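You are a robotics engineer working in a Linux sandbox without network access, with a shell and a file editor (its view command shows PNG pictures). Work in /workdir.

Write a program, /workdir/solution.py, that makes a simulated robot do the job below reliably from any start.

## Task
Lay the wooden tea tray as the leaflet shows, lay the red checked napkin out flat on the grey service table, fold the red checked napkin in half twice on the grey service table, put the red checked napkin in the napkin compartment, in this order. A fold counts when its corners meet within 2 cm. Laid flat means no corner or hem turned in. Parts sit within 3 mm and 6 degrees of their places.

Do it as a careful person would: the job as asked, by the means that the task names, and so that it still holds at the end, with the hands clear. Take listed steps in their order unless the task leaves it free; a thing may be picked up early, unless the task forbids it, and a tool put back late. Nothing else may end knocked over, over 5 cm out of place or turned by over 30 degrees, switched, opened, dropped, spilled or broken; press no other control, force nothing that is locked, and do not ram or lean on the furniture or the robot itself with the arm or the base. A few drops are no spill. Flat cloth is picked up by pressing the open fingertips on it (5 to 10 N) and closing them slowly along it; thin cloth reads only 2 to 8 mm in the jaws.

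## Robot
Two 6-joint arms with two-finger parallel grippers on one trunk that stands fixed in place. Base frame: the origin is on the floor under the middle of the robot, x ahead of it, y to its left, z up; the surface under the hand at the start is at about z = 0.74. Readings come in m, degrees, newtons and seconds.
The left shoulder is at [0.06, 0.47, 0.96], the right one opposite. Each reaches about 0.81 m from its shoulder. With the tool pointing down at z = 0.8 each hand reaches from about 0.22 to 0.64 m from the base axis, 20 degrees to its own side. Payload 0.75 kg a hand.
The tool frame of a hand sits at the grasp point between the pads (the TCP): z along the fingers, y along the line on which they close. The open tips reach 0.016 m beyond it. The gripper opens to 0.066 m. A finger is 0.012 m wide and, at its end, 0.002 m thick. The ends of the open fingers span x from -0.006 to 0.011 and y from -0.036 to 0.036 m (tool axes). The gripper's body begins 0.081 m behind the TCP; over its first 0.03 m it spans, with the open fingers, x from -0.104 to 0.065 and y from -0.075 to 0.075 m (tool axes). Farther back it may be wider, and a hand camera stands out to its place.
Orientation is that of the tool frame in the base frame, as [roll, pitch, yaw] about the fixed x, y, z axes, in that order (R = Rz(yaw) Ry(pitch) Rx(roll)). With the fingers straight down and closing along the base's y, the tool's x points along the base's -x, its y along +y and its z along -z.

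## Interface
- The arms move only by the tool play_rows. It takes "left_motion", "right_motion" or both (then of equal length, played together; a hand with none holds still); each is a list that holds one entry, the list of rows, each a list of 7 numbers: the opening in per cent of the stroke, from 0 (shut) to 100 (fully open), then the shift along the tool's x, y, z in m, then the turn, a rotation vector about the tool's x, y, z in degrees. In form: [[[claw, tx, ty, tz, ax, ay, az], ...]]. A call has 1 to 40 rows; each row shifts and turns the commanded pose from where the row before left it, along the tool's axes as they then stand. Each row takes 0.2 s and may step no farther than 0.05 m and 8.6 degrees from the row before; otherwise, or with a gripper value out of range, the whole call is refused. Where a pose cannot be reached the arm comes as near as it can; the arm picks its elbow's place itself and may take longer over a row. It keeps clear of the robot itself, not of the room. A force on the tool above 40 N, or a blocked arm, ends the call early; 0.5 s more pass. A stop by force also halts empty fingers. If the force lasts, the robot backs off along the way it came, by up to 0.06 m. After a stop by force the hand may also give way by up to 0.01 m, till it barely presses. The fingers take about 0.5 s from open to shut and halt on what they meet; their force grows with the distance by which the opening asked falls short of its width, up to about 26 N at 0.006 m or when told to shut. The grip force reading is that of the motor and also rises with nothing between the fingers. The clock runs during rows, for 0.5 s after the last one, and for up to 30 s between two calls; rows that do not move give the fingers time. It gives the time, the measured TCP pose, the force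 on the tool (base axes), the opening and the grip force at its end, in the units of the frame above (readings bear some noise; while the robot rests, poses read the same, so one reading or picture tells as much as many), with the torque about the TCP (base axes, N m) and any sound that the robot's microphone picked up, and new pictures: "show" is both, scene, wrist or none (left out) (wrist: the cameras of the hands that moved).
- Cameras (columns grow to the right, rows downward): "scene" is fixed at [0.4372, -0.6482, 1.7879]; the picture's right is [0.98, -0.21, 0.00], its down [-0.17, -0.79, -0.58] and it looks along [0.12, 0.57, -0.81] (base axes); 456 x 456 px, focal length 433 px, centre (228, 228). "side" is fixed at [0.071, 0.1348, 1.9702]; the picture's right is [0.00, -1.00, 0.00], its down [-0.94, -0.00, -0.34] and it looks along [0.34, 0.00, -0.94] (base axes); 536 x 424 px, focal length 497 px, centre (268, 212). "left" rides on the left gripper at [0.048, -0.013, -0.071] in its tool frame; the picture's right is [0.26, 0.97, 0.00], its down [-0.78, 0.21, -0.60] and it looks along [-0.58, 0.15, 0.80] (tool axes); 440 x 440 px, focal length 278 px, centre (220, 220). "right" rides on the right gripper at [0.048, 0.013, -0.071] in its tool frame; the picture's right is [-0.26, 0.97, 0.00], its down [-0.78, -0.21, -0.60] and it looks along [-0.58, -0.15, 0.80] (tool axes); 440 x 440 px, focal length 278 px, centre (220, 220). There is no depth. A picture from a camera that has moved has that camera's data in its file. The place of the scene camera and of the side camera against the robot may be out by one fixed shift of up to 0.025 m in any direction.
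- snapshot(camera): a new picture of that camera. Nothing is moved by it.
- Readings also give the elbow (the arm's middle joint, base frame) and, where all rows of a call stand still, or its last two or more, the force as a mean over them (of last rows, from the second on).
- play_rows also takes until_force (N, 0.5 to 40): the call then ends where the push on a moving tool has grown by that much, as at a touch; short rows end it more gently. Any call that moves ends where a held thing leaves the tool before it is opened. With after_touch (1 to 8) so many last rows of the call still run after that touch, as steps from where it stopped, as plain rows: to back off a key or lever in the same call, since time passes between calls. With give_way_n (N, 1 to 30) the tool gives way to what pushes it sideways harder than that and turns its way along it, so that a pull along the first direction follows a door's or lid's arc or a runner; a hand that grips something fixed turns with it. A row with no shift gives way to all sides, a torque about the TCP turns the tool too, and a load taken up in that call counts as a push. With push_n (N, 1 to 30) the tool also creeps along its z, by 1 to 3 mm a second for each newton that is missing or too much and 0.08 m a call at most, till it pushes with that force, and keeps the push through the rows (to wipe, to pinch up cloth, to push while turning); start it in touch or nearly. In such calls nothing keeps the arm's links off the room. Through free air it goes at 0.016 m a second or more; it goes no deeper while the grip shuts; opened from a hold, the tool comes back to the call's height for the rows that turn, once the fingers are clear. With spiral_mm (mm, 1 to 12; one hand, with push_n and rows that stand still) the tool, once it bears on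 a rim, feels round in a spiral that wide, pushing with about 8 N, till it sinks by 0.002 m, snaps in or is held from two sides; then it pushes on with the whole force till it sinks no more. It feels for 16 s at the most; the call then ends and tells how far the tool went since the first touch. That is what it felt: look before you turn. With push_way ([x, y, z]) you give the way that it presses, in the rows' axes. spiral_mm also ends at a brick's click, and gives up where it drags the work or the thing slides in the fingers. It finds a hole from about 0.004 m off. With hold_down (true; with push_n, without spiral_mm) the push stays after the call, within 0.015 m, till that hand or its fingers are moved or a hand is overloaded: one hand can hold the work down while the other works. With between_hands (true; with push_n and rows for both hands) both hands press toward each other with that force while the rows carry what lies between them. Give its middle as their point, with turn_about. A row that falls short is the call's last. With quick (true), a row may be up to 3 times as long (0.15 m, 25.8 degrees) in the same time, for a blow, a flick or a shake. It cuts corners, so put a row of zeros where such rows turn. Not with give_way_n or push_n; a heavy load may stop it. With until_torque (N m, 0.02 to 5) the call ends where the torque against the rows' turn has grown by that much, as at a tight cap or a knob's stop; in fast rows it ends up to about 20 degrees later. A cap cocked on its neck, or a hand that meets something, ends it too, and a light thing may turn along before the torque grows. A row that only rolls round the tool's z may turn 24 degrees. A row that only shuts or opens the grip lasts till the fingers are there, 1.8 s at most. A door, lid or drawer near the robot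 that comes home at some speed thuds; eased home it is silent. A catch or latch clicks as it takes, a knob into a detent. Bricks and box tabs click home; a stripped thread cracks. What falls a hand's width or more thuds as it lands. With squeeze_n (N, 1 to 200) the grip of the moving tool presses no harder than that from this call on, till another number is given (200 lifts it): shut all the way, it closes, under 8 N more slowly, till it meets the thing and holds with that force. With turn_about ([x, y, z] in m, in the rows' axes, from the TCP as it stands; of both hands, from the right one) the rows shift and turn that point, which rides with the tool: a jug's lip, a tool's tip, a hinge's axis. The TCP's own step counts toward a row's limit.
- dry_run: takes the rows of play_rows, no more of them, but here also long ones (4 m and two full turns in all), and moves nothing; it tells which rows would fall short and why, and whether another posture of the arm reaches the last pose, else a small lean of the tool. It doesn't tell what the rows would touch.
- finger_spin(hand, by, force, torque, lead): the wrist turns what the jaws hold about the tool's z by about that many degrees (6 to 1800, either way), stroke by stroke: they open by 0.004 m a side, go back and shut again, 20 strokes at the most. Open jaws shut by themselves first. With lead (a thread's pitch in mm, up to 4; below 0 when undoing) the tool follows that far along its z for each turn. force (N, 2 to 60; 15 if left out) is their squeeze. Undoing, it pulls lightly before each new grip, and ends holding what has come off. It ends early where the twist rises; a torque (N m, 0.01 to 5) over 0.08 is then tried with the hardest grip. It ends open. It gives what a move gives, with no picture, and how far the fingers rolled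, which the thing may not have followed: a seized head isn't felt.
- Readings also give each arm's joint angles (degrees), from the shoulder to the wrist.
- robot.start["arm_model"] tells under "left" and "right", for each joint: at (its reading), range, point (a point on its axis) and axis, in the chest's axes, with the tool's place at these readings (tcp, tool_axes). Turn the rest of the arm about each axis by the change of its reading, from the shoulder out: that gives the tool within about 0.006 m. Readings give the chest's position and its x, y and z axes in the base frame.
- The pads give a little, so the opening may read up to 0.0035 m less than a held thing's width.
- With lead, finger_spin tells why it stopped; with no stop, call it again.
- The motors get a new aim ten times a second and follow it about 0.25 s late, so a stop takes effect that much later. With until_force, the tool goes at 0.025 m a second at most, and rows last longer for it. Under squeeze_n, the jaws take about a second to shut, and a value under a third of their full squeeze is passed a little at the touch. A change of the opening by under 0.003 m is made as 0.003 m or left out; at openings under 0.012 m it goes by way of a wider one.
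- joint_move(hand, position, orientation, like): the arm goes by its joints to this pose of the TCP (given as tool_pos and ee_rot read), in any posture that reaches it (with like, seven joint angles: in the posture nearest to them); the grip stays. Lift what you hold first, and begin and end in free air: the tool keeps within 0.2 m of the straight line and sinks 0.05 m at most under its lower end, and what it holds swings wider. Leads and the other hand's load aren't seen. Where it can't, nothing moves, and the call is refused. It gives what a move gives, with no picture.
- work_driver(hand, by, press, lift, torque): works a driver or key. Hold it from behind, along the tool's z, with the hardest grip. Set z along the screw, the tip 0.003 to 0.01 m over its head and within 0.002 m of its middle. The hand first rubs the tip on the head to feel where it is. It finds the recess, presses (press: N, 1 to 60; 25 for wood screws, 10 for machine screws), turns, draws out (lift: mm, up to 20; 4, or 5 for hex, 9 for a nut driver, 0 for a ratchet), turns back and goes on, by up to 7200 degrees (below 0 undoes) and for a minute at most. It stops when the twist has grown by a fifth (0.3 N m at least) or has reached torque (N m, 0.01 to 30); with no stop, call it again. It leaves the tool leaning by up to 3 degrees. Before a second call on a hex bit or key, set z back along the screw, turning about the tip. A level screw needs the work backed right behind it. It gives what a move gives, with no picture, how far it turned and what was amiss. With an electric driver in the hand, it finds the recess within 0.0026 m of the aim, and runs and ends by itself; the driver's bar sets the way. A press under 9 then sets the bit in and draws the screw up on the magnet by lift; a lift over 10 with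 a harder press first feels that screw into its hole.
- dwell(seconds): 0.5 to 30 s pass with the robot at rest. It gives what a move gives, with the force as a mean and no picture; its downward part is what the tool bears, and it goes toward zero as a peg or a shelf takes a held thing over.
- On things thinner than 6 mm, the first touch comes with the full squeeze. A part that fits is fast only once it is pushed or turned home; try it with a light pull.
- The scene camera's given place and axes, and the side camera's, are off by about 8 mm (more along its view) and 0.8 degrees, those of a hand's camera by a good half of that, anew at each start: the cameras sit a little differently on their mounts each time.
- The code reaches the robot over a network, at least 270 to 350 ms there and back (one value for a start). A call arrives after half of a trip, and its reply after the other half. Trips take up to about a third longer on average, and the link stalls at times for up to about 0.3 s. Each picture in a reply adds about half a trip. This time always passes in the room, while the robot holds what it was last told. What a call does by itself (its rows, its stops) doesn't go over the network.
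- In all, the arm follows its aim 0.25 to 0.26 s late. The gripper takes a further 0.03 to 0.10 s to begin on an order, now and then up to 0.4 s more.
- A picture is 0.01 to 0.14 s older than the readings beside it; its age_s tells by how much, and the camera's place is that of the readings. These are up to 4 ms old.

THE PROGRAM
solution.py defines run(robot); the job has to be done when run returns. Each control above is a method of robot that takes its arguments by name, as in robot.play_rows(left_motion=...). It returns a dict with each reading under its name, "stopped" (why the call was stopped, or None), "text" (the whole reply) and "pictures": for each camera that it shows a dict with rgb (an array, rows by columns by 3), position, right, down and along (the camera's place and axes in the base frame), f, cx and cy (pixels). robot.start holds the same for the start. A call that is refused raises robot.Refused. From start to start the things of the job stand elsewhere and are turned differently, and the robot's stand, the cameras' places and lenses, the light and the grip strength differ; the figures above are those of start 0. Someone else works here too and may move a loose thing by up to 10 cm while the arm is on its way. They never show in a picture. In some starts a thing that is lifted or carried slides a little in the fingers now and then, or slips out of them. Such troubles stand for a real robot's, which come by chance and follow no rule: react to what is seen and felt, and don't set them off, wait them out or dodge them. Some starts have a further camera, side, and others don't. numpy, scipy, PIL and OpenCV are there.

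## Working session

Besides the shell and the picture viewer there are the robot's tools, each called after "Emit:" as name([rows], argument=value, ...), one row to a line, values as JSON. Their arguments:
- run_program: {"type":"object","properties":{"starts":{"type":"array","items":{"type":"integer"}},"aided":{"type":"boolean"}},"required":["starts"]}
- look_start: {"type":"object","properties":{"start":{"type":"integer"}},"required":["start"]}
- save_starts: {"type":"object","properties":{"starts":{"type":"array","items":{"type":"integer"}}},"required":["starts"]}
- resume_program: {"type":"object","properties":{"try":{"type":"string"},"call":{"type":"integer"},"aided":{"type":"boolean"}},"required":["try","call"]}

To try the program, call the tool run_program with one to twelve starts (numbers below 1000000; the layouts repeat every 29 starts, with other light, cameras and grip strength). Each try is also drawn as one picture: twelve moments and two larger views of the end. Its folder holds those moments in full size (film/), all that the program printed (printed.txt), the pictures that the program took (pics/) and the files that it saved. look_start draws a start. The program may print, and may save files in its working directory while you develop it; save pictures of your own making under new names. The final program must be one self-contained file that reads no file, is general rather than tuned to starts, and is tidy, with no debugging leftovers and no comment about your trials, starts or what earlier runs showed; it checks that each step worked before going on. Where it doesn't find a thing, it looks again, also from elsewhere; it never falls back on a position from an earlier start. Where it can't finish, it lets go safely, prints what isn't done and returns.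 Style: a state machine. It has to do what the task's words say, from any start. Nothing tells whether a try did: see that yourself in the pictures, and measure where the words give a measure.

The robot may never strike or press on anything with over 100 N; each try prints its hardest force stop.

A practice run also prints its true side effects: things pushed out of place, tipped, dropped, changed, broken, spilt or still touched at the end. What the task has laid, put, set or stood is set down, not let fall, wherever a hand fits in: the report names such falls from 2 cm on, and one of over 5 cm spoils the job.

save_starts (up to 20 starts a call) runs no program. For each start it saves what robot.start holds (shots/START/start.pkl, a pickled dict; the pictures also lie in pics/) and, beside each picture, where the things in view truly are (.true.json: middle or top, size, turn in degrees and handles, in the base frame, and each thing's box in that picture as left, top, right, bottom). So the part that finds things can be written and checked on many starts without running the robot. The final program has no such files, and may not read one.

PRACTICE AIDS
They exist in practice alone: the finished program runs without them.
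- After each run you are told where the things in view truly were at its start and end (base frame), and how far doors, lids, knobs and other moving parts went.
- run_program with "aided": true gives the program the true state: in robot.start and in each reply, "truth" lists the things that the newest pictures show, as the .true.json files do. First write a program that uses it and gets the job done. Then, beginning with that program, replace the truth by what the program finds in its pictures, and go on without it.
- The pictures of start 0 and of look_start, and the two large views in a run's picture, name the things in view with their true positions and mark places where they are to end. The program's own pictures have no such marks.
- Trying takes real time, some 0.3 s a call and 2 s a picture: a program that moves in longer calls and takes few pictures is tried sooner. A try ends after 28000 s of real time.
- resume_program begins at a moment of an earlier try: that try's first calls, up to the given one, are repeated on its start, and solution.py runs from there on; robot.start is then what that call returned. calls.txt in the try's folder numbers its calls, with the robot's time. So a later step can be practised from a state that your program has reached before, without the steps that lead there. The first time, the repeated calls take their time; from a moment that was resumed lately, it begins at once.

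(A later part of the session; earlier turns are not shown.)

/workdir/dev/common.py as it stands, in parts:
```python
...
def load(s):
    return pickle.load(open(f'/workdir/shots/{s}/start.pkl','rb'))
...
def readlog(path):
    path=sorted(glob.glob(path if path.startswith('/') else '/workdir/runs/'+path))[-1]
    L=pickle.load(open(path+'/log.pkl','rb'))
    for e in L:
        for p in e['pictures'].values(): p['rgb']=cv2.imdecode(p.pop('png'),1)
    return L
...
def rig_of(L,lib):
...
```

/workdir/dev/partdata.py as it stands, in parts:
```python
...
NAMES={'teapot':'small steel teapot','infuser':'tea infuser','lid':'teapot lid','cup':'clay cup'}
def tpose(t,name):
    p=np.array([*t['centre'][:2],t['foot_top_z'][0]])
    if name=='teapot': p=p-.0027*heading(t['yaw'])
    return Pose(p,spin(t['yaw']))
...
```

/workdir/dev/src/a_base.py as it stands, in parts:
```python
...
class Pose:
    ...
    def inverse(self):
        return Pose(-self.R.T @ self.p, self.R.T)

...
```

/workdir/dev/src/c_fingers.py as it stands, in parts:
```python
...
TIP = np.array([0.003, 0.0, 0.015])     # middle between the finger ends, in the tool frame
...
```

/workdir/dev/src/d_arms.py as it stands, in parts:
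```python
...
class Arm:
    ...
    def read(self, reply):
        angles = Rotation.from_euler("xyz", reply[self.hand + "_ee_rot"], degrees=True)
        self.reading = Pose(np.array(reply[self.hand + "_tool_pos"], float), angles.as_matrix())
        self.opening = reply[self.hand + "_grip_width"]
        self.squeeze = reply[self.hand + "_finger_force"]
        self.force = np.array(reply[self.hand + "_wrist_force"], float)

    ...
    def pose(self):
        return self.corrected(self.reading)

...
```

```bash
cd /workdir/runs; for s in 127 134 140 142 118 121 130 136 144 123; do echo == $s; grep -v -E "^STATE|^   (near|take|held|low|set)|  tray" 020_start$s/out.txt | cut -c1-170; done
```

```text
== 127
  check teapot 1.45 [-4.   4.4 -1.4] -1.7
  check teapot 1.41 [-4.6  2.8 -1. ] -0.9
  check teapot 1.48 [-0.6  2.4 -1.1] -2.0
  check teapot 1.47 [-2.8  2.  -1.3] 4.2
  check teapot 1.49 [ 1.   4.2 -1.2] 0.0
The teapot is not quite in its place.
  check infuser 1.29 [ 6.5  0.5 -0.6] 0.0
place_part: the hand doesn't get down round the infuser
find_parts: the infuser is not in sight
find_parts: the infuser is not in sight
find_parts: the infuser is not in sight
find_parts: the infuser is not in sight
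Not done: the job stops at the step find_parts.
== 134
  check teapot 1.51 [ 4.9 -4.  -0.3] -3.4
  check teapot 1.52 [-0.6  2.2 -0.8] -1.4
  check teapot 1.50 [-1.   2.3 -1. ] -0.7
  check teapot 1.51 [ 0.6  0.5 -1.1] -2.0
  check infuser 1.25 [6.7 2.6 0.7] 0.0
place_part: row 1 steps farther than a row can; nothing moved
find_parts: the infuser is not in sight
find_parts: the infuser is not in sight
find_parts: the infuser is not in sight
find_parts: the infuser is not in sight
Not done: the job stops at the step find_parts.
== 140
  check teapot 1.46 [ 3.  -1.8 -0.7] -7.4
  check teapot 1.51 [-0.6  1.9 -0.8] 4.0
  check teapot 1.46 [-1.8  3.1 -0.7] 6.6
  check teapot 1.51 [-1.4 -1.8 -0.6] 7.5
  check teapot 1.46 [-1.8  4.1 -0.8] 8.1
The teapot is not quite in its place.
  check infuser 1.26 [-1.6  0.2  1. ] 0.0
  check lid 1.24 [2.6 0.5 2.9] 0.0
place_part: the cup is not in the hand (None)
  check cup 1.57 [ 0.3  0.2 -1. ] 0.0
== 142
  check teapot 1.47 [ 1.8  2.9 -0.1] 4.0
  check teapot 1.51 [ 2.8 -2.4 -0.1] -0.8
  check teapot 1.51 [ 2.7 -1.5 -0.1] -1.5
  check teapot 1.52 [ 0.9 -0.9 -0. ] 0.4
  check infuser 1.30 [ 6.4 -0.3  1.5] 0.0
place_part: row 1 steps farther than a row can; nothing moved
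find_parts: the infuser is not in sight
find_parts: the infuser is not in sight
find_parts: the infuser is not in sight
find_parts: the infuser is not in sight
Not done: the job stops at the step find_parts.
== 118
  check teapot 1.49 [-1.4 -2.5 -0.9] 2.8
  check teapot 1.39 [-1.7  1.3 -1. ] 1.2
  check teapot 1.48 [-1.6  3.6 -0.8] 2.9
  check teapot 1.46 [ 0.8  2.8 -0.8] -0.5
  check teapot 1.49 [-3.1  2.3 -0.8] 4.5
The teapot is not quite in its place.
  check infuser 1.51 [ 1.3 -0.2  0.1] 0.0
  check lid 1.49 [ 0.9 -0.1  0.1] 0.0
  check cup 1.60 [ 1.5  1.  -0.9] 0.0
  check cup 1.55 [ 1.3  0.4 -0.8] 0.0
== 121
  check teapot 1.52 [ 0.5 -3.3 -1. ] 3.4
  check teapot 1.46 [-1.6  1.7 -0.8] 4.0
  check teapot 1.53 [ 0.4  5.  -0.8] -12.8
  check teapot 1.48 [ 0.   3.  -0.8] -1.3
  check teapot 1.48 [-1.8  4.8 -0.8] -5.0
The teapot is not quite in its place.
  check infuser 1.30 [-0.3 -0.5  0.7] 0.0
  check lid 1.36 [2.6 0.6 2.7] 0.0
place_part: the cup doesn't stay where it is
  check cup 1.55 [ 1.7  1.3 -1.5] 0.0
  check cup 1.57 [ 0.1  0.6 -1.1] 0.0
== 130
  check teapot 1.46 [-0.6  2.6 -0.4] -1.8
  check teapot 1.46 [-3.4  1.  -0.7] 0.9
  check teapot 1.43 [-1.7  3.  -0.6] 2.0
  check teapot 1.48 [-2.5  1.6 -0.4] -1.4
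  check teapot 1.50 [-1.5  1.9 -0.5] -1.3
The teapot is not quite in its place.
  check infuser 1.22 [-1.1 -0.2  1.4] 0.0
  check lid 1.51 [0.3 0.1 0.7] 0.0
  check cup 1.55 [-0.1  2.  -0.5] 0.0
  check cup 1.65 [ 3.8  0.7 -0.2] 0.0
  check cup 1.57 [ 1.7  1.5 -0.5] 0.0
  check cup 1.66 [ 2.   0.9 -0.4] 0.0
  check cup 1.58 [ 4.3  0.3 -0.4] 0.0
The cup is not quite in its place.
== 136
  check teapot 1.52 [ 3.9 -1.8 -0.3] 1.8
  check teapot 1.49 [ 1.8 -2.  -0.2] -2.8
  check teapot 1.50 [-0.1  2.5 -0.3] 0.0
  check teapot 1.52 [-2.2  3.6 -0.4] 0.0
  check teapot 1.57 [-1.   2.1 -0.4] -1.1
The teapot is not quite in its place.
  check infuser 1.27 [ 0.1 -5.2  1.4] 0.0
place_part: the hand doesn't get down round the infuser
find_parts: the infuser is not in sight
find_parts: the infuser is not in sight
find_parts: the infuser is not in sight
find_parts: the infuser is not in sight
Not done: the job stops at the step find_parts.
== 144
place_part: the hand doesn't get down round the teapot
  check teapot 1.44 [-4.7  1.3 -0.2] 5.5
  check teapot 1.50 [ 0.9  1.  -0.3] -1.1
  check infuser 1.27 [ 5.8 -0.5  1.4] 0.0
place_part: row 1 steps farther than a row can; nothing moved
find_parts: the infuser is not in sight
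find_parts: the infuser is not in sight
find_parts: the infuser is not in sight
find_parts: the infuser is not in sight
Not done: the job stops at the step find_parts.
== 123
  check teapot 1.48 [-1.5  3.4 -0.5] 6.3
  check teapot 1.49 [-2.1  2.5 -0.9] 1.5
  check teapot 1.51 [-2.9  3.2 -0.5] 4.0
  check teapot 1.52 [-1.3  2.6 -0.5] 0.5
  check teapot 1.48 [-2.5  3.3 -0.8] 4.4
The teapot is not quite in its place.
place_part: the infuser is not in the hand (stopped in row 5 (right hand): the held thing left the tool; the commanded pose is now the measured one)
place_part: the infuser is not in the hand (stopped in row 5 (right hand): the held thing left the tool; the commanded pose is now the measured one)
  check infuser 1.49 [5.5 1.  0.2] 0.0
place_part: the hand doesn't get down round the infuser
find_parts: the infuser is not in sight
find_parts: the infuser is not in sight
find_parts: the infuser is not in sight
find_parts: the infuser is not in sight
Not done: the job stops at the step find_parts.
```

```bash
cd /workdir/dev; cat common.py partdata.py lib.py show.py | head -170
```

```text
import pickle, json, glob, os, numpy as np, cv2
from PIL import Image, ImageDraw
def load(s):
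    return pickle.load(open(f'/workdir/shots/{s}/start.pkl','rb'))
def truth(s):
    d={}
    for f in glob.glob(f'/workdir/shots/{s}/pics/*.true.json'):
        for t in json.load(open(f))['things']: d[t['name']]=t
    return d
def sheet(ims, cols, path, labels=None, scale=1):
    ims=[np.asarray(i) for i in ims]
    ims=[np.dstack([i]*3) if i.ndim==2 else i for i in ims]
    if scale!=1: ims=[cv2.resize(i,None,fx=scale,fy=scale,interpolation=cv2.INTER_CUBIC if scale>1 else cv2.INTER_AREA) for i in ims]
    h=max(i.shape[0] for i in ims); w=max(i.shape[1] for i in ims)
    rows=(len(ims)+cols-1)//cols
    S=np.zeros((rows*h,cols*w,3),np.uint8)
    for k,i in enumerate(ims):
        r,c=divmod(k,cols); S[r*h:r*h+i.shape[0],c*w:c*w+i.shape[1]]=i
        if labels: cv2.putText(S,str(labels[k]),(c*w+4,r*h+16),0,0.55,(255,255,0),1,cv2.LINE_AA)
    Image.fromarray(S).save(path)
def proj(p,X):
    d=np.asarray(X,float)-p['position']; z=d@p['along']
    return np.stack([p['cx']+p['f']*(d@p['right'])/z,p['cy']+p['f']*(d@p['down'])/z],-1)
def back(p,uv,z):
    uv=np.asarray(uv,float)
    d=np.asarray(p['along'])+((uv[...,0:1]-p['cx'])*p['right']+(uv[...,1:2]-p['cy'])*p['down'])/p['f']
    return p['position']+d*((z-p['position'][2])/d[...,2:3])
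def circ(c,r,z,n=64):
    a=np.linspace(0,2*np.pi,n,endpoint=False); return np.stack([c[0]+r*np.cos(a),c[1]+r*np.sin(a),np.full(n,z)],1)
def crop(im,c,h,k,gain=1.0):
    M=np.array([[k,0,(h-c[0])*k],[0,k,(h-c[1])*k]],float)
    o=cv2.warpAffine(im,M,(int(2*h*k),int(2*h*k)),flags=cv2.INTER_CUBIC)
    return np.clip(o*gain,0,255).astype(np.uint8),(lambda uv:(np.asarray(uv)-c+h)*k)
def dots(im,uv,col=(255,255,0),r=1):
    for u in np.asarray(uv).reshape(-1,2):
        if np.all(np.abs(u)<1e4): cv2.circle(im,(int(round(u[0]*16)),int(round(u[1]*16))),r*16,col,-1,cv2.LINE_AA,4)
def ortho(p,x0,x1,y0,y1,z,res=0.001):
    """rows: x falling, columns: y falling (as the robot sees it)"""
    X,Y=np.meshgrid(np.arange(x1,x0,-res),np.arange(y1,y0,-res),indexing='ij')
    uv=proj(p,np.stack([X,Y,np.full_like(X,z)],-1)).astype(np.float32)
    return cv2.remap(p['rgb'],uv[...,0]-0.5,uv[...,1]-0.5,cv2.INTER_CUBIC)
def readlog(path):
    path=sorted(glob.glob(path if path.startswith('/') else '/workdir/runs/'+path))[-1]
    L=pickle.load(open(path+'/log.pkl','rb'))
    for e in L:
        for p in e['pictures'].values(): p['rgb']=cv2.imdecode(p.pop('png'),1)
    return L
np.set_printoptions(precision=4,suppress=True,linewidth=200)
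from scipy.spatial.transform import Rotation as _Rot
def views(L,lib,h):
    """calibrated views of a log: [(entry, View, tool)]"""
    Pose,View=lib['Pose'],lib['View']
    tool=lambda e:Pose(np.array(e[h+'_tool_pos']),_Rot.from_euler('xyz',e[h+'_ee_rot'],degrees=True).as_matrix())
    es=[e for e in L if h in e['pictures']]
    best=None
    for e in [e for e in es if e[h+'_grip_width']>.0655][:4]:
        m=tool(e).inverse()@View(e['pictures'][h]).camera; m.R=_Rot.from_matrix(m.R).as_matrix()
        r=lib['locate_camera'](e['pictures'][h],m,0.066)
        if best is None or r[1]>best[1]: best=r
    out=[]
    for e in es:
        v=View(e['pictures'][h],tool(e)@best[0]); lib['hide_fingers'](v,tool(e),e[h+'_grip_width']); out.append((e,v,tool(e)))
    return out
def truths(L):
    T={}
    for e in L:
        for t in e.get('truth',[]): T[t['name']]=t
        e['T']=dict(T)
    for e in L: e['T']={**T,**e['T']}
def draw(v,pts,k=1,gain=1.3,c=None,h=220,mask=False):
    im=v.rgb.copy()
    if mask: im[...,2]=np.where(v.clear<.5,np.maximum(im[...,2],90),im[...,2])
    im,T=crop(im,np.array([220,220]) if c is None else c,h,k,gain)
    for P,col in zip(pts,[(255,255,0),(0,255,255),(255,0,255),(0,255,0)]*5): dots(im,T(v.project(P)),col)
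    return im
def scatter(x,y,c=None,w=260,h=220,title=''):
    im=np.full((h,w,3),255,np.uint8); x=np.asarray(x,float); y=np.asarray(y,float); c=np.zeros(len(x),int) if c is None else np.asarray(c,int)
    x0,x1,y0,y1=x.min(),x.max(),y.min(),y.max(); U=lambda a:10+(a-x0)/(x1-x0+1e-12)*(w-20); V=lambda b:h-16-(b-y0)/(y1-y0+1e-12)*(h-36)
    cv2.line(im,(0,int(V(0))),(w,int(V(0))),(200,200,200)); cv2.line(im,(int(np.clip(U(0),-9,w+9)),0),(int(np.clip(U(0),-9,w+9)),h),(200,200,200))
    for a,b,k in zip(x,y,c): cv2.circle(im,(int(U(a)),int(V(b))),1,[(220,0,0),(0,0,220),(0,160,0),(200,0,200),(0,0,0)][k%5],-1)
    cv2.putText(im,'%s y %.3g..%.3g'%(title,y0,y1),(2,12),0,.4,(0,0,0)); cv2.putText(im,'x %.3g..%.3g'%(x0,x1),(2,h-3),0,.4,(0,0,0)); cv2.rectangle(im,(0,0),(w-1,h-1),(0,0,0))
    return im
def rig_of(L,lib):
    class R_: pass
    r=R_(); r.start=L[0]
    if 'left' not in L[0]['pictures'] or 'right' not in L[0]['pictures']:
        r.start=dict(L[0],pictures={h:next(e for e in L if h in e['pictures'])['pictures'][h] for h in('left','right')})
    rig=lib['Rig'](r); ns=[e['notes'] for e in L if 'cal' in e.get('notes',{})]
    if ns:
        for h in ('left','right'): a=rig[h]; a.offsets,a.shift,p,R=ns[-1]['cal'][h]; a.mount=lib['Pose'](p,R)
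        rig.tray=lib['Pose'](*ns[-1]['tray'])
    return rig
"""collects calibrated views of the parts with their true poses"""
from common import *
from lib import *
NAMES={'teapot':'small steel teapot','infuser':'tea infuser','lid':'teapot lid','cup':'clay cup'}
def tpose(t,name):
    p=np.array([*t['centre'][:2],t['foot_top_z'][0]])
    if name=='teapot': p=p-.0027*heading(t['yaw'])
    return Pose(p,spin(t['yaw']))
def entries(run):
    L=readlog(run); truths(L); rig=rig_of(L,globals())
    for e in L:
        for h in HANDS:
            if h in e['pictures']:
                rig[h].read(e); yield e,h,rig[h],rig
STARTS=[60,61,62,63,69,70,72,76,78,82,84,85]
import glob as _g
for _f in sorted(_g.glob('/workdir/dev/src/*.py')): exec(compile(open(_f).read(),_f,'exec'))
"""show.py RUN cam tag1,tag2 starts... : sheet of snapshots"""
import sys
from common import *
run,cam,tags=sys.argv[1:4]; ims=[]; lab=[]; tags=tags.split(',')
for s in sys.argv[4:]:
    L=readlog(f'{run}_start{s}')
    for t in tags:
        c=cam
        if ':' in t: c,t=t.split(':')
        k=-1
        if '#' in t: t,k=t.split('#'); k=int(k)
        es=[e for e in L if e['tag']==t and c in e['pictures']]
        if not es: ims.append(np.zeros((10,10,3),np.uint8)); lab.append(''); continue
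        p=es[min(k,len(es)-1)]['pictures'][c]
        if c=='side': im=ortho(p,.17,.66,-.19,.39,.745,.0018)
        elif c=='scene':
            u=proj(p,[.42,.07,.8]); d=np.linalg.norm(p['position']-[.42,.07,.8]); h=p['f']*.27/d; im=crop(p['rgb'],u,h,150/h)[0]
        else: im=cv2.resize(p['rgb'],(300,300),interpolation=cv2.INTER_AREA)
        ims.append(np.clip(im*(110/max(im.mean(),40))**.7,0,255).astype(np.uint8)); lab.append(f'{s} {t}')
sheet(ims,len(tags) if len(tags)>2 else 4 if len(tags)==2 else 5,'/workdir/view/a.png',lab)
```

```bash
cd /workdir/dev; python3 - <<'E'
from partdata import *
L=readlog('020_start120'); 
e=[e for e in L if 'truth' in e][20]
print(e['truth'])
E
```

```text
[{'name': 'small steel teapot', 'centre': [0.675, 0.226, 0.78], 'size': [0.137, 0.08, 0.08], 'yaw': 165.0, 'tilt': 0, 'foot_top_z': [0.74, 0.82]}, {'name': 'tea infuser', 'centre': [0.432, 0.202, 0.764], 'size': [0.058, 0.058, 0.048], 'yaw': 110.0, 'tilt': 0, 'foot_top_z': [0.74, 0.788]}, {'name': 'teapot lid', 'centre': [0.312, 0.279, 0.755], 'size': [0.058, 0.058, 0.03], 'yaw': -58.0, 'tilt': 0, 'foot_top_z': [0.74, 0.77]}, {'name': 'clay cup', 'centre': [0.292, 0.39, 0.771], 'size': [0.057, 0.056, 0.062], 'yaw': -156.0, 'tilt': 0, 'foot_top_z': [0.74, 0.802]}, {'name': 'red checked napkin', 'centre': [0.374, 0.016, 0.74], 'corners': [[0.541, -0.136, 0.741], [0.522, 0.187, 0.741], [0.199, 0.174, 0.741], [0.218, -0.148, 0.741]], 'top_z': 0.742, 'own_corners': [[0.199, 0.174, 0.741], [0.218, -0.148, 0.741], [0.541, -0.136, 0.741], [0.522, 0.187, 0.741]], 'lies_open': 1.0}, {'name': 'grey service table', 'top': [0.52, 0.04, 0.74], 'size': [1.18, 0.68], 'yaw': -90.0}, {'name': 'napkin compartment', 'top': [0.319, -0.305, 0.746], 'size': [0.232, 0.2], 'yaw': -90.0}, {'name': 'wooden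 tea tray', 'centre': [0.388, -0.305, 0.753], 'size': [0.246, 0.352, 0.026], 'yaw': -90.0, 'tilt': 0, 'foot_top_z': [0.74, 0.766]}, {'name': 'tea tray leaflet', 'centre': [0.714, -0.095, 0.873], 'size': [0.42, 0.193, 0.265], 'yaw': -101.0, 'tilt': 0, 'foot_top_z': [0.74, 1.005]}]
```

```bash
cd /workdir/dev; cat > trace.py <<'E'
"""trace.py RUN part [from to]: true pose of a part relative to the hand at each call with truth"""
import sys
from partdata import *
run,name=sys.argv[1:3]; a,b=(int(sys.argv[3]),int(sys.argv[4])) if len(sys.argv)>3 else (0,10**6)
L=readlog(run); rig=rig_of(L,globals())
for e in L:
    if name not in e['tag'] or not a<=e['n']<=b: continue
    h='left' if e['tag'].startswith('left') else 'right'
    rig[h].read(e); T={t['name']:t for t in e.get('truth',[])}
    s=''
    if NAMES[name] in T:
        t=T[NAMES[name]]; P=tpose(t,name)
        s='true %s yaw %.1f ht %.1f| in tool %s'%(np.round(P.p*1000,1),t['yaw'],1000*(t['foot_top_z'][1]-t['foot_top_z'][0]),np.round(rig[h].pose.inverse()(P.p)*1000,1))
    print(e['n'],e['tag'][-12:],'tip',np.round(rig[h].pose(TIP)*1000,1),'w%.1f'%(rig[h].opening*1000),s)
E
python3 trace.py 020_start120 teapot 13 112 | grep true
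```

```text
14 teapot reach tip [621.  230.7 915. ] w65.9 true [676.6 225.3 740. ] yaw 164.0 ht 80.0| in tool [ -4.1  14.7 198. ]
15 teapot reach tip [658.  230.4 853.2] w65.9 true [676.6 225.3 740. ] yaw 164.0 ht 80.0| in tool [ 43.6   1.6 122.5]
16  teapot take tip [693.2 248.7 827.8] w36.0 true [676.6 225.3 740. ] yaw 164.0 ht 80.0| in tool [ 52.5 -27.5  88. ]
17  teapot take tip [695.6 248.6 828. ] w36.0 true [676.6 225.3 740. ] yaw 164.0 ht 80.0| in tool [ 55.9 -28.7  85.9]
18  teapot take tip [694.2 246.1 792.4] w36.0 true [676.6 225.3 740. ] yaw 164.0 ht 80.0| in tool [ 37.3 -25.5  55.8]
19  teapot take tip [696.4 249.8 791. ] w36.0 true [676.6 225.3 740. ] yaw 164.0 ht 80.0| in tool [ 37.5 -30.1  53.7]
20  teapot take tip [696.6 248.7 791.7] w22.0 true [677.6 225.3 740. ] yaw 165.0 ht 80.0| in tool [ 37.6 -28.6  54.7]
21  teapot take tip [698.7 250.7 792.1] w15.5 true [680.6 225.4 737. ] yaw 167.0 ht 94.0| in tool [ 38.2 -30.2  58.1]
22  teapot take tip [690.7 244.8 803. ] w15.1 true [672.6 219.3 749. ] yaw 166.0 ht 93.0| in tool [ 36.1 -30.3  58.3]
23 teapot carry tip [355.1  16.4 808.2] w15.1 true [322.6   7.8 757. ] yaw 127.0 ht 93.0| in tool [ 35.6 -33.5  54.6]
24 t teapot set tip [356.1  15.6 793.4] w15.1 true [323.6   6.8 740. ] yaw 127.0 ht 97.0| in tool [ 37.5 -32.7  56.5]
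25 t teapot set tip [356.5  15.6 792.6] w35.3 true [324.7   4.9 741. ] yaw 129.0 ht 80.0| in tool [ 35.2 -32.8  55.9]
26 t teapot set tip [356.   15.6 843.7] w35.3 true [324.7   4.9 741. ] yaw 129.0 ht 80.0| in tool [ 61.4 -32.3  99.8]
27 t teapot set tip [317.1 419.5 942.9] w65.9 true [324.7   4.9 741. ] yaw 129.0 ht 80.0| in tool [  -3.6 -412.5  221.2]
28 teapot reach tip [299.8 -14.3 925.7] w65.9 true [324.7   4.9 741. ] yaw 129.0 ht 80.0| in tool [-26.6 -10.5 199.7]
29 teapot reach tip [327.3   4.  861. ] w65.9 true [324.7   4.9 741. ] yaw 129.0 ht 80.0| in tool [  1.9   1.9 135. ]
30  teapot take tip [294.9   4.9 831.5] w36.0 true [324.7   4.9 741. ] yaw 129.0 ht 80.0| in tool [  3.6 -28.9 105.8]
31  teapot take tip [295.8   2.9 826.9] w36.0 true [324.7   4.9 741. ] yaw 129.0 ht 80.0| in tool [  1.  -29.2 100.8]
32  teapot take tip [295.3   0.8 789.1] w36.0 true [324.7   4.9 741. ] yaw 129.0 ht 80.0| in tool [ -1.3 -29.3  63.2]
33  teapot take tip [294.5   2.7 791. ] w36.0 true [324.7   4.9 741. ] yaw 129.0 ht 80.0| in tool [  0.6 -30.2  65. ]
34  teapot take tip [294.    3.1 791.2] w22.0 true [324.7   4.9 741. ] yaw 129.0 ht 80.0| in tool [  1.1 -30.8  65. ]
35  teapot take tip [293.5   3.7 791.7] w15.1 true [327.7   4.9 736. ] yaw 129.0 ht 96.0| in tool [  1.6 -34.5  70.5]
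36  teapot take tip [295.7   0.  802.9] w14.8 true [329.7   1.9 747. ] yaw 129.0 ht 98.0| in tool [  0.6 -34.1  70.8]
37 teapot carry tip [ 513.9 -357.9  826.5] w14.8 true [ 485.  -335.3  768. ] yaw -89.0 ht 106.0| in tool [  1.5 -36.   73.9]
38 t teapot set tip [ 517.8 -360.9  810.6] w14.8 true [ 489.  -338.3  753. ] yaw -89.0 ht 103.0| in tool [  2.6 -36.8  72.6]
39 t teapot set tip [ 517.8 -362.2  808. ] w14.8 true [ 489.  -339.3  751. ] yaw -90.0 ht 102.0| in tool [  2.9 -37.1  71.8]
40 t teapot set tip [ 517.4 -362.2  805.8] w14.8 true [ 489.  -339.3  749. ] yaw -90.0 ht 101.0| in tool [  3.1 -36.9  71.5]
41 t teapot set tip [ 517.2 -361.7  799.6] w14.8 true [ 489.  -339.3  742. ] yaw -89.0 ht 103.0| in tool [  3.1 -36.4  72.4]
42 t teapot set tip [ 517.9 -360.3  798.4] w34.9 true [ 489.1 -339.3  748. ] yaw -92.0 ht 80.0| in tool [  1.5 -35.7  65.3]
43 t teapot set tip [ 515.6 -360.7  846.6] w34.9 true [ 489.1 -339.3  748. ] yaw -92.0 ht 80.0| in tool [  3.3 -34.2 113.6]
44 check teapot tip [ 471.1 -345.9  914.3] w65.9 true [ 489.1 -339.3  748. ] yaw -92.0 ht 80.0| in tool [-16.9   2.1 181.2]
45 teapot reach tip [ 460.9 -342.   933.4] w65.9 true [ 489.1 -339.3  748. ] yaw -92.0 ht 80.0| in tool [-23.1  -5.3 200.6]
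46 teapot reach tip [ 491.1 -340.3  867.7] w65.9 true [ 489.1 -339.3  748. ] yaw -92.0 ht 80.0| in tool [  3.9   1.5 134.7]
47  teapot take tip [ 468.3 -321.1  839.9] w35.6 true [ 489.1 -339.3  748. ] yaw -92.0 ht 80.0| in tool [  3.9 -27.1 107.1]
48  teapot take tip [ 466.2 -321.1  832.6] w35.6 true [ 489.1 -339.3  748. ] yaw -92.0 ht 80.0| in tool [  1.3 -29.6  99.4]
49  teapot take tip [ 468.5 -321.2  835.9] w35.6 true [ 489.1 -339.3  748. ] yaw -92.0 ht 80.0| in tool [  4.  -27.5 102.9]
50  teapot take tip [ 467.7 -322.1  835.1] w35.6 true [ 489.1 -339.3  748. ] yaw -92.0 ht 80.0| in tool [  2.5 -27.2 102.2]
51  teapot take tip [ 467.6 -319.2  798.8] w35.6 true [ 489.1 -339.3  748. ] yaw -92.0 ht 80.0| in tool [  4.6 -29.3  65.9]
52  teapot take tip [ 467.8 -321.1  797.2] w35.6 true [ 489.1 -339.3  748. ] yaw -92.0 ht 80.0| in tool [  3.4 -28.   64.3]
53  teapot take tip [ 466.9 -321.2  796.5] w22.0 true [ 489.1 -339.3  748. ] yaw -92.0 ht 80.0| in tool [  2.9 -28.8  63.5]
54  teapot take tip [ 466.1 -320.2  796.3] w15.5 true [ 490.1 -339.3  747. ] yaw -92.0 ht 84.0| in tool [  2.6 -31.   64. ]
55  teapot take tip [ 466.7 -322.5  813.9] w14.4 true [ 492.1 -343.3  759. ] yaw -93.0 ht 103.0| in tool [  2.  -32.8  69.9]
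56 teapot carry tip [ 469.4 -324.8  816.1] w14.4 true [ 495.1 -345.3  761. ] yaw -92.0 ht 104.0| in tool [  3.  -32.8  70.1]
57 t teapot set tip [ 467.  -323.8  809.8] w14.4 true [ 494.  -343.3  755. ] yaw -91.0 ht 102.0| in tool [  2.5 -33.5  69.6]
58 t teapot set tip [ 465.7 -324.4  802.7] w14.4 true [ 492.  -344.3  748. ] yaw -91.0 ht 102.0| in tool [  2.8 -33.6  69.4]
59 t teapot set tip [ 467.9 -323.8  802.9] w14.4 true [ 494.  -344.3  748. ] yaw -91.0 ht 102.0| in tool [  3.6 -33.5  69.7]
60 t teapot set tip [ 467.3 -324.5  801.4] w14.4 true [ 494.  -344.3  746. ] yaw -91.0 ht 103.0| in tool [  2.8 -33.5  70.2]
61 t teapot set tip [ 466.4 -325.2  797.6] w14.4 true [ 493.  -345.3  742. ] yaw -91.0 ht 104.0| in tool [  2.7 -33.6  70.5]
62 t teapot set tip [ 466.4 -324.6  794.3] w34.6 true [ 492.1 -344.3  748. ] yaw -93.0 ht 80.0| in tool [  3.  -32.6  61.2]
63 t teapot set tip [ 465.6 -324.3  843.7] w34.6 true [ 492.1 -344.3  748. ] yaw -93.0 ht 80.0| in tool [  2.4 -34.1 110.4]
64 check teapot tip [ 470.  -346.4  914.5] w65.5 true [ 492.1 -344.3  748. ] yaw -93.0 ht 80.0| in tool [-18.8  -4.4 181.5]
65 teapot reach tip [ 464.3 -347.   933. ] w65.5 true [ 492.1 -344.3  748. ] yaw -93.0 ht 80.0| in tool [-24.4  -5.4 200. ]
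66 teapot reach tip [ 493.9 -345.8  868.9] w65.5 true [ 492.1 -344.3  748. ] yaw -93.0 ht 80.0| in tool [  3.2   2.6 135.9]
67  teapot take tip [ 514.  -368.2  840.4] w35.6 true [ 492.1 -344.3  748. ] yaw -93.0 ht 80.0| in tool [  5.7  32.2 107.4]
68  teapot take tip [ 512.8 -369.8  834.7] w35.6 true [ 492.1 -344.3  748. ] yaw -93.0 ht 80.0| in tool [  2.4  33.1 101.6]
69  teapot take tip [ 511.6 -369.   798.5] w35.6 true [ 492.1 -344.3  748. ] yaw -93.0 ht 80.0| in tool [ 1.8 31.3 65.5]
70  teapot take tip [ 511.4 -368.3  797. ] w21.6 true [ 492.1 -344.3  748. ] yaw -93.0 ht 80.0| in tool [ 2.1 30.5 64.1]
71  teapot take tip [ 511.8 -369.6  797. ] w15.8 true [ 491.2 -342.3  747. ] yaw -94.0 ht 85.0| in tool [ 1.1 34.  65.1]
72  teapot take tip [ 509.8 -369.9  813.8] w14.8 true [ 486.2 -341.3  756. ] yaw -94.0 ht 106.0| in tool [ 1.9 37.  72.8]
73 teapot carry tip [ 510.7 -364.8  815.7] w14.8 true [ 487.1 -336.3  758. ] yaw -93.0 ht 107.0| in tool [ 1.6 36.9 72.7]
74 t teapot set tip [ 514.8 -365.2  809.8] w14.8 true [ 489.  -338.3  752. ] yaw -89.0 ht 106.0| in tool [ 2.1 37.4 72.7]
75 t teapot set tip [ 512.9 -364.   804.9] w14.8 true [ 488.  -337.3  747. ] yaw -89.0 ht 107.0| in tool [ 1.3 36.2 73.1]
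76 t teapot set tip [ 512.5 -364.1  803.6] w14.8 true [ 487.  -337.3  746. ] yaw -89.0 ht 106.0| in tool [ 1.7 36.7 72.7]
77 t teapot set tip [ 513.6 -364.2  798.3] w14.4 true [ 488.  -337.3  741. ] yaw -89.0 ht 107.0| in tool [ 1.9 37.1 72.4]
78 t teapot set tip [ 512.9 -365.3  794.3] w34.6 true [ 490.1 -337.3  748. ] yaw -93.0 ht 80.0| in tool [-1.4 35.8 61.3]
79 t teapot set tip [ 513.5 -365.1  844.8] w34.6 true [ 490.1 -337.3  748. ] yaw -93.0 ht 80.0| in tool [ -1.   36.  111.8]
80 check teapot tip [ 470.9 -345.4  914.6] w65.9 true [ 490.1 -337.3  748. ] yaw -93.0 ht 80.0| in tool [-18.    1.9 181.6]
81 teapot reach tip [ 460.3 -340.7  932.5] w65.9 true [ 490.1 -337.3  748. ] yaw -93.0 ht 80.0| in tool [-27.8  -4.6 199.3]
82 teapot reach tip [ 494.8 -338.   869. ] w65.9 true [ 490.1 -337.3  748. ] yaw -93.0 ht 80.0| in tool [  7.1   3.8 136. ]
83  teapot take tip [ 508.4 -363.1  838.6] w35.6 true [ 490.1 -337.3  748. ] yaw -93.0 ht 80.0| in tool [  0.4  31.2 105.7]
84  teapot take tip [ 510.2 -362.4  834.9] w35.6 true [ 490.1 -337.3  748. ] yaw -93.0 ht 80.0| in tool [  2.3  32.  101.9]
85  teapot take tip [ 512.6 -361.   799.2] w35.6 true [ 490.1 -337.3  748. ] yaw -93.0 ht 80.0| in tool [ 5.1 32.8 66.1]
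86  teapot take tip [ 509.1 -361.9  796.8] w35.6 true [ 490.1 -337.3  748. ] yaw -93.0 ht 80.0| in tool [ 2.  31.  63.8]
87  teapot take tip [ 508.8 -361.9  796.9] w21.6 true [ 490.1 -337.3  748. ] yaw -93.0 ht 80.0| in tool [ 1.8 30.8 63.9]
88  teapot take tip [ 509.5 -363.8  797.5] w15.5 true [ 488.1 -337.3  746. ] yaw -92.0 ht 87.0| in tool [ 2.8 34.  66.5]
89  teapot take tip [ 507.2 -361.2  811.1] w14.8 true [ 484.1 -333.3  754. ] yaw -92.0 ht 105.0| in tool [ 1.8 36.1 72.1]
90 teapot carry tip [ 513.2 -365.7  816.4] w14.8 true [ 489.  -338.3  759. ] yaw -89.0 ht 105.0| in tool [ 2.1 36.7 72.3]
91 t teapot set tip [ 513.6 -364.3  811.1] w14.8 true [ 488.9 -337.3  754. ] yaw -88.0 ht 105.0| in tool [ 2.6 36.6 72.2]
92 t teapot set tip [ 512.9 -367.4  805.1] w14.8 true [ 487.9 -340.3  747. ] yaw -88.0 ht 106.0| in tool [ 2.4 36.6 73.3]
93 t teapot set tip [ 512.1 -366.4  803.9] w14.8 true [ 486.9 -340.3  747. ] yaw -87.0 ht 104.0| in tool [ 2.8 36.5 71.8]
94 t teapot set tip [ 511.9 -365.3  798.6] w14.4 true [ 486.9 -338.3  741. ] yaw -88.0 ht 106.0| in tool [ 2.9 36.7 72.6]
95 t teapot set tip [ 511.6 -365.8  795.5] w34.6 true [ 486.9 -338.3  748. ] yaw -88.0 ht 80.0| in tool [ 2.7 36.8 62.6]
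96 t teapot set tip [ 510.4 -366.5  845.6] w34.6 true [ 486.9 -338.3  748. ] yaw -88.0 ht 80.0| in tool [  1.8  36.1 112.8]
97 check teapot tip [ 471.2 -346.1  915.4] w65.9 true [ 486.9 -338.3  748. ] yaw -88.0 ht 80.0| in tool [-14.2   4.  182.4]
98 teapot reach tip [ 459.1 -340.8  933.1] w65.9 true [ 486.9 -338.3  748. ] yaw -88.0 ht 80.0| in tool [-24.3  -5.5 200.2]
99 teapot reach tip [ 488.2 -339.1  867.6] w65.9 true [ 486.9 -338.3  748. ] yaw -88.0 ht 80.0| in tool [  3.    0.6 134.6]
100  teapot take tip [ 467.5 -322.5  839.2] w35.6 true [ 486.9 -338.3  748. ] yaw -88.0 ht 80.0| in tool [  3.2 -24.1 106.4]
101  teapot take tip [ 465.9 -320.4  835.5] w35.6 true [ 486.9 -338.3  748. ] yaw -88.0 ht 80.0| in tool [  3.7 -27.5 102.6]
102  teapot take tip [ 465.1 -320.7  798.6] w35.6 true [ 486.9 -338.3  748. ] yaw -88.0 ht 80.0| in tool [  2.4 -28.1  65.5]
103  teapot take tip [ 463.6 -321.6  796.7] w21.6 true [ 486.9 -338.3  748. ] yaw -88.0 ht 80.0| in tool [  0.3 -28.9  63.5]
104  teapot take tip [ 462.9 -320.2  796.7] w15.8 true [ 487.  -339.3  747. ] yaw -90.0 ht 85.0| in tool [  1.7 -31.   64.5]
105  teapot take tip [ 465.3 -322.6  813.7] w14.4 true [ 491.  -344.3  758. ] yaw -91.0 ht 105.0| in tool [  2.9 -34.2  70.4]
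106 teapot carry tip [ 470.3 -323.3  816.8] w14.4 true [ 495.1 -345.3  760. ] yaw -93.0 ht 107.0| in tool [  2.6 -32.9  72. ]
107 t teapot set tip [ 467.5 -321.3  808.3] w14.4 true [ 493.1 -343.3  752. ] yaw -93.0 ht 106.0| in tool [  1.5 -34.1  71. ]
108 t teapot set tip [ 467.  -322.   805.6] w14.4 true [ 492.1 -344.3  749. ] yaw -93.0 ht 106.0| in tool [  2.3 -33.8  71.5]
109 t teapot set tip [ 466.7 -322.7  802.6] w14.4 true [ 492.1 -345.3  746. ] yaw -93.0 ht 106.0| in tool [  2.2 -34.3  71.4]
110 t teapot set tip [ 467.7 -322.8  798.2] w14.4 true [ 493.1 -345.3  742. ] yaw -93.0 ht 106.0| in tool [  2.2 -34.1  71.1]
111 t teapot set tip [ 467.8 -323.6  795.5] w34.9 true [ 493.  -344.3  748. ] yaw -90.0 ht 80.0| in tool [  0.8 -32.4  62.5]
112 t teapot set tip [ 466.6 -323.4  844. ] w34.9 true [ 493.  -344.3  748. ] yaw -90.0 ht 80.0| in tool [ -0.6 -33.7 110.9]
```

```bash
cd /workdir/dev; cat xt.py | cut -c1-260
```

```text
"""tea set with truth, and the flip"""
from xq import *
NAMES={POT:'small steel teapot',INFUSER:'tea infuser',LID:'teapot lid',CUP:'clay cup'}
SURVEY=[([.36,.28],.34,0),([.40,.50],.34,0),([.62,.30],.34,0),([.62,.48],.34,0)]
MOVED={}
def tpose(s,p):
    if p in MOVED: return MOVED[p]
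    t=s.r.truth[NAMES[p]]; return Pose(np.array([*t['centre'][:2],t['foot_top_z'][0]]),spin(t['yaw']))
def transit(s,h,P,**kw):
    a=s.rig[h].pose; up=lambda Q:Q.raised(max(.885-Q.p[2],0)); return s.rig.go(h,up(a),up(P),P,**kw)
def tell(s,p,tag,goal):
    t=s.r.truth[NAMES[p]]; P=tpose(s,p); print('  ',tag,np.round((P.p-goal.p)*1000,1),'yaw %.0f'%wrap(t['yaw']-bearing(goal.R[:,0])),'tilt',t['tilt'],'fresh' if NAMES[p] in s.r.fresh else 'stale')
def err(s,h,G): return np.round((s.rig[h].pose(TIP)-G(TIP))*1000,1)
def move(s,h,p,goal,keep,W,above=0):
    rig=s.rig; arm=rig[h]; T=lambda t:setattr(s.r,'tag',f'{h} {p.name} {t}')
    for k in range(4):
        src=tpose(s,p); T('far'); transit(s,h,viewpoint(arm,src([0,0,p.height]),.21,0,0),opening=FULL_OPENING,rest=1,show=True)
        src=tpose(s,p); take,put=plan_grip(h,p,src,goal,W,keep)
        T('near'); transit(s,h,Pose(src([0,0,p.height])-take.R@(TIP+[0,0,.035]),take.R),rest=1,show=True)
        if norm(tpose(s,p).p-src.p)<.004: break
        print('   MOVED',k,np.round((tpose(s,p).p-src.p)*1000))
    T('down'); top=p.height-p.grip_height+.008
    rig.go(h,take.raised(top+.008),opening=p.opening,step=.015); rig.settle({h:take.raised(top)},.001,3); st=rig.go(h,take,step=.008,rest=1,show=True); e0=err(s,h,take)
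    rig.settle({h:take},.001,2); e1=err(s,h,take); 
    T('grip'); rig.grip([h],max(p.width+.002,.0125),2); rig.grip([h],0,1,show=True); held=arm.pose.inverse()@src
    print(h,p.name,'lean %.0f'%np.degrees(np.arccos(-take.R[2,2])),'down',e0,e1,'shut',err(s,h,take),'w',arm.opening,arm.squeeze,st or ''); tell(s,p,'gripped',src)
    T('lift'); P=arm.pose; st=rig.go(h,take.raised(.015),step=.008,rest=1,show=True); tell(s,p,'lifted w%.4f'%arm.opening,arm.pose@held)
    want=(put@take.inverse()@src); want=Pose(goal.p,goal.R if keep else want.R); put=want@held.inverse()
    def floor(f):
        d=np.abs(s.tray.inverse()(f)[:2])-TRAY_HALF; return .04 if d.max()<p.radius+.012 else .015
    route=low_route(h,p,held,take,put,W,floor); T('carry'); st=rig.go(h,*route,put.raised(max(route[-1].p[2]-put.p[2],0)),step=.025,rest=1,show=True)
    if st: print('   STOP',st[:100])
    tell(s,p,'carried w%.4f'%arm.opening,arm.pose@held)
    T('set'); es=[]
    if p is INFUSER and h=='right': rig.settle({h:put.raised(.062)},.001,3); es.append(err(s,h,put))
    hover=put.raised(above+(.012 if p is LID and h=='right' else .005)); rig.go(h,hover,step=.012,rest=1); es.append(err(s,h,put))
    for k in range(4 if h=='right' else 0):
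        if norm(level(arm.pose(TIP)-hover(TIP)))<.0005: break
        rig.go(h,hover,rest=1); es.append(err(s,h,put))
    st=rig.go(h,put.raised(above-.002),step=.004,rest=1,show=True); es.append(err(s,h,put)); print('   set',*es,'F',arm.force,st or ''); tell(s,p,'set',want)
    T('open'); rig.grip([h],min(p.width+.014,FULL_OPENING),2); rig.go(h,arm.pose.raised(top+.006),step=.01,rest=0)
    T('after'); rig.go(h,Pose(want([0,0,p.height])-put.R@(TIP+[0,0,.045]),put.R),opening=FULL_OPENING,rest=1,show=True); tell(s,p,'AFTER',want)
    if MOCK: MOVED[p]=want
def tea(s):
    rig=s.rig; s.r.tag='survey parts'
    for c,d,roll in SURVEY: transit(s,'left',viewpoint(rig['left'],np.array([*c,.77]),d,0,roll),opening=FULL_OPENING,rest=1,show=True)
    tray=Pose(at_height(s.r.truth['wooden tea tray']['centre'],TABLE_Z)) if 'wooden tea tray' in s.r.truth else s.tray
    for p in PARTS:
        W={q:tpose(s,q) for q in PARTS if q is not p and not(q is not POT and PARTS.index(q)<PARTS.index(p))}
        move(s,'left',p,Pose(np.array([s.tray.p[0]-.08,.03,.741])),False,W); transit(s,'left',PARKED['left'])
        goal=s.tray@Pose(p.place,spin(-90))
        if p in(INFUSER,LID): goal=Pose(tpose(s,POT).p+(p.place-POT.place),goal.R)
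        move(s,'right',p,goal,p is POT,W,.013 if p is INFUSER else 0)
        s.r.tag=f'check {p.name}'; transit(s,'right',viewpoint(rig['right'],goal([0,0,p.height/2]),.2,0,0),rest=1,show=True)
        if p is not CUP: transit(s,'right',PARKED['right'])
    transit(s,'right',PARKED['right'])
def two_layers(s,edge,n,w=.06,nudge=.015,inset=.006,push=10,lean=10,drop=.002):
    """edge: point on the lower layer's edge; n: inward"""
    rig=s.rig; h='right'; R=facing(bearing(n)-90,lean); ax=np.cross(UP,n)
    inner=at_height(edge+(inset+w)*n,TABLE_Z+.001); flat=standing_on(inner-w/2*n,R); A=flat.turned(turn(3*ax),inner); G=flat.turned(turn(-np.degrees(drop/w)*ax),inner)
    transit(s,h,A.raised(.04).shifted(-nudge*n),opening=w,rest=1,show=True); pressed=press_down(rig,{h:A.shifted(-nudge*n)},w,3); log=[]
    off=lambda:(rig[h].pose(toe(R))-flat(toe(R)))@n
    log.append(off())
    for k in range(2):
        if off()<-.003: rig.go(h,rig[h].pose.shifted((-off()-.001)*n),step=.005,rest=1,**pressed); log.append(off())
    s.r.snapshot(camera=h); C=s.C(); E=(C[1]-C[2])@n
    P=rig[h].pose; pressed['push_n']=push
    rig.go(h,P.turned(G.R@P.R.T,P(toe(R))+w/2*n),rest=1,**pressed); log.append(off()); level_fingers(rig,{h:G},pressed); log.append(off())
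    d=rig[h].pose.R.T@n; ws=np.linspace(w,w-nudge,5)
    rig.play({h:[[100*b/FULL_OPENING,*(-d*(a-b)/2),0,0,0] for a,b in zip(ws,ws[1:])]},show=True,**pressed); log.append(off()+nudge/2); C=s.C(); E2=(C[1]-C[2])@n
    gather(rig,[h],pressed,n); p1=rig[h].pose(toe(R)); w1=rig[h].opening
    rig.go(h,standing_on(at_height(p1,TABLE_Z+.025),R),opening=0,step=.01,rest=1,show=True); C=s.C()
    print('  two',np.round(np.array(log)*1000,1),'E %.0f %.0f'%(E*1000,E2*1000),'w %.1f %.1f'%(w1*1000,rig[h].opening*1000),'z',np.round((C[[1,2],2]-.74)*1000),'in',round((p1-edge)@n*1000))
    return p1,C[[1,2],2].min()>.753
def corners(s,tag,cam='scene'):
    s.r.tag=tag; s.r.snapshot(camera=cam); C=s.C(); d=np.linalg.norm(C[:,None]-C,axis=2)*1000; B=s.rig['right'].pose(TIP)
    print('C',tag,'c3',np.round(C[3,:2],3),*[','.join(map(str,p)) for p in np.round((C-C[3])[:3]*1000).astype(int)],'| max',round(d.max()),'top',s.N()['top_z'],'hand',np.round((B-C[3])*1000),'w',*[round(s.rig[h].opening*1e4) for h in HANDS])
def flip(s,short=.035,far=.014,jaws='y',**kw):
    rig=s.rig; s.r.tag='F1 done'; cl=see(s,'F1 done',(.36,.17),('scene',)); transit(s,'left',PARKED['left']); rel(s,'F1 done')
    for k in range(3):
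        C=s.C(); C[:,2]=TABLE_Z
        if MOCK: C=np.array([[.27,.36,.74],[.27,.05,.74],[.27,.045,.74],[.27,.36,.74]])
        n=unit(C[[0,3]].mean(0)-C[[1,2]].mean(0)); e=np.cross(n,UP); s.r.tag='pair'
        base=C[2]+e*(max(0,(C[1]-C[2])@e)+.011); p1,ok=two_layers(s,base,n,**kw)
        if ok or MOCK: break
        back=standing_on(at_height(p1-.012*n,TABLE_Z+.008),rig['right'].pose.R); rig.go('right',back,step=.015); rig.grip(['right'],.035,1)
        rig.go('right',back.shifted(-.015*n).raised(.012),back.shifted(-.02*n).raised(.10),step=.02,show=True)
    else: return
    inward=(p1-base)@n; f=bearing(e)
    depth=cl.edge(p1-.01*n+.03*e,e,.012)[0]+.03 if not MOCK else .15
    span=Span(None,0,0,(8,33),(True,False)).through(at_height(p1+(depth-far)*e-(inward-.03)*n,TABLE_Z),at_height(p1,TABLE_Z))
    a=next((a for a in(8,6,4,2) if within_reach('left',replace(span,leans=(a,0)).upright('left'))),0); span.leans=(a,41-a)
    R1=facing(f,41-a); rig.go('right',standing_on(at_height(p1,TABLE_Z+.008),R1),step=.01)
    G=standing_on(span.end('left'),facing(f,-a)); print('  M lean',a,'len',round(span.length*1000),'clear',round(1000*clearance(G,rig['right'].pose)),'reach',within_reach('left',G),within_reach('right',rig['right'].pose))
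    s.r.tag='M'; transit(s,'left',G.raised(.08).shifted(.02*e),opening=.045); rig.go('left',G.raised(.04),rest=1,show=True)
    pressed=press_down(rig,{'left':G},.045,7); gather(rig,['left'],pressed); pm=rig['left'].pose(toe(G.R))
    span=span.through(at_height(pm,TABLE_Z),at_height(rig['right'].pose(toe(R1)),TABLE_Z)); span.centre[2]=0
    s.r.tag='up'; rig.follow({h:[span.pose(h,.03)] for h in HANDS},opening=0,step=.008,rest=1,show=True); print('  held',[rig[h].opening for h in HANDS])
    X=span.centre[0]; at=lambda y,b=None:replace(span,centre=np.array([X,y,0]),bearing=span.bearing-f)
    s.r.tag='drag'; st=rig.follow({h:[at(y).pose(h,z) for y,z in((.03,.07),(-.04,.12),(-.085,.15))] for h in HANDS},step=.02,rest=1,show=True); corners(s,'drag')
    C=s.C(); L=C[[0,3]].mean(0); X+=(L[0]-at_height(base,0)[0])*.5; ye=L[1]-short-(inward-.05) if not MOCK else .1; K=[at(ye-d).poses(z) for d,z in((.135,.135),(.075,.11),(.035,.065),(.01,.025),(0,.01))]
    print('  clear',[round(1000*clearance(k['left'],k['right'])) for k in K],'reach',[all(within_reach(h,k[h]) for h in HANDS) for k in K],'ye %.3f'%ye,st or '')
    s.r.tag='flip'; st=rig.follow({h:[k[h] for k in K] for h in HANDS},step=.015,rest=1,show=True); corners(s,'low')
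    s.r.tag='open'; rig.grip(HANDS,.03,2,show=True); corners(s,'open')
    rig.follow({h:[K[-1][h].shifted(a*np.array([0,1,0])+u*UP) for a,u in((.02,.004),(.04,.008),(.05,.03),(.03,.13))] for h in HANDS},step=.012)
    cl=see(s,'F2 done',(X+.01,.04),()); corners(s,'F2 done'); return cl
```

```bash
cd /workdir/dev; python3 - <<'E'
from partdata import *
import glob
for run in sorted(glob.glob('/workdir/runs/016_*'))[:12]+sorted(glob.glob('/workdir/runs/020_*')):
    L=pickle.load(open(run+'/log.pkl','rb'))
    s=[]
    for e in L:
        for t in e.get('truth',[]):
            if t['name']==NAMES['teapot'] and (t['tilt']>0):
                h='left' if 0.012<e['left_grip_width']<.025 else 'right'
                s.append('%d/%.0f'%(t['tilt'],e[h+'_grip_width']*1000))
    print(run[-12:],' '.join(s[:26]))
E
```

```text
/016_start60 1/66 1/66 1/3 1/3 1/3 1/55
/016_start61 1/66 1/66
/016_start62 3/66 1/66 4/16 1/17 1/66 1/66 1/66 1/66 1/20 1/20 1/20 1/20 1/20 1/20 1/12 1/3 1/3 1/3 2/14
/016_start63 1/66 1/66 1/66 1/66 1/2 2/2 1/2 1/2 1/2 1/2
/016_start69 1/66 1/66 2/66 2/66 1/66 1/3 2/3 1/3 2/3
/016_start70 2/66 3/66 2/3 2/3 1/3 1/3 6/56
/016_start72 1/66 1/66
/016_start76 1/66 1/66 1/2 1/2 1/2 1/2
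/016_start78 1/66 1/3 1/3 1/3 1/3 1/3 1/3
/016_start82 1/66 3/66 1/66 1/2 4/2 90/0 90/0 90/0 90/0 90/16 90/16 90/66 90/66 90/66 90/66 90/66 90/66 90/66 90/66 90/66 90/66 90/66 90/66 90/66 90/66 90/66
/016_start84 2/66 1/66 1/2 1/2 1/2 1/2 1/2 1/2 1/2 1/2 1/2
/016_start85 1/66 1/66 1/66 1/66 1/66 1/66 1/66 2/65 1/65 1/65 1/65 1/65 1/65 1/65 1/65 1/65 1/14 1/66 3/2
020_start118 6/15 10/14 11/14 11/14 8/14 7/14 7/14 8/14 8/14 8/14 8/14 2/16 10/14 10/14 10/14 10/14 10/14 10/14 8/15 9/14 9/14 9/14 9/14 9/14 9/14 9/14
020_start119 
020_start120 7/16 7/15 7/15 8/15 6/15 7/15 10/15 9/15 9/15 9/15 9/15 1/16 9/14 9/14 9/14 9/14 9/14 9/14 9/14 2/16 10/15 10/15 10/15 10/15 10/15 11/14
020_start121 3/15 9/14 10/14 10/14 7/14 8/14 7/14 7/14 7/14 7/14 8/14 7/14 7/14 1/16 8/15 8/15 8/15 7/15 8/15 8/15 7/15 8/15 8/15 8/15 9/15 8/15
020_start123 2/16 11/14 12/14 11/14 8/14 9/14 9/14 8/14 8/14 8/14 8/14 2/16 10/14 9/14 10/14 10/14 10/14 10/14 10/14 10/14 10/14 2/16 9/15 9/15 8/15 8/15
020_start127 2/16 9/14 9/14 9/14 4/15 7/14 8/14 7/14 6/14 7/14 7/14 7/14 7/14 7/14 3/15 10/14 10/14 10/14 10/14 9/14 10/14 9/14 10/14 10/14 1/16 8/15
020_start130 1/16 9/15 9/15 10/15 8/14 8/14 8/14 8/14 8/14 8/14 8/14 7/15 8/14 8/14 7/14 8/14 7/14 8/14 8/14 8/14 8/14 2/16 8/15 8/15 7/15 7/15
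020_start134 1/16 8/15 7/15 9/15 4/15 6/15 6/15 8/15 8/15 8/15 8/15 8/15 8/15 8/15 1/16 10/15 10/15 8/15 9/15 9/15 8/15 9/15 9/15 2/16 8/15 7/15
020_start136 3/15 9/14 9/14 10/14 4/15 8/15 7/15 9/15 9/15 9/15 9/15 9/15 9/15 9/15 2/16 9/15 10/15 10/15 10/15 10/15 9/15 10/15 10/15 1/16 10/15 10/15
020_start140 3/15 9/14 9/14 10/14 8/14 7/14 6/14 8/14 8/14 8/14 9/13 9/13 2/16 9/15 9/15 9/15 8/15 9/15 9/15 9/15 9/15 9/15 5/15 9/15 8/15 9/15
020_start142 3/15 8/14 8/14 9/14 8/14 8/14 8/14 8/14 8/14 8/14 8/14 8/14 9/14 8/14 2/16 8/15 8/15 8/15 8/15 8/15 8/15 8/15 9/15 2/16 6/15 6/15
020_start144 7/15 8/15 7/15 8/15 7/15 8/15 8/15 8/15 5/15 4/15 5/15 5/15 5/15 5/15 5/15 1/15 2/15 3/15 1/15 1/15 1/15 1/15
```

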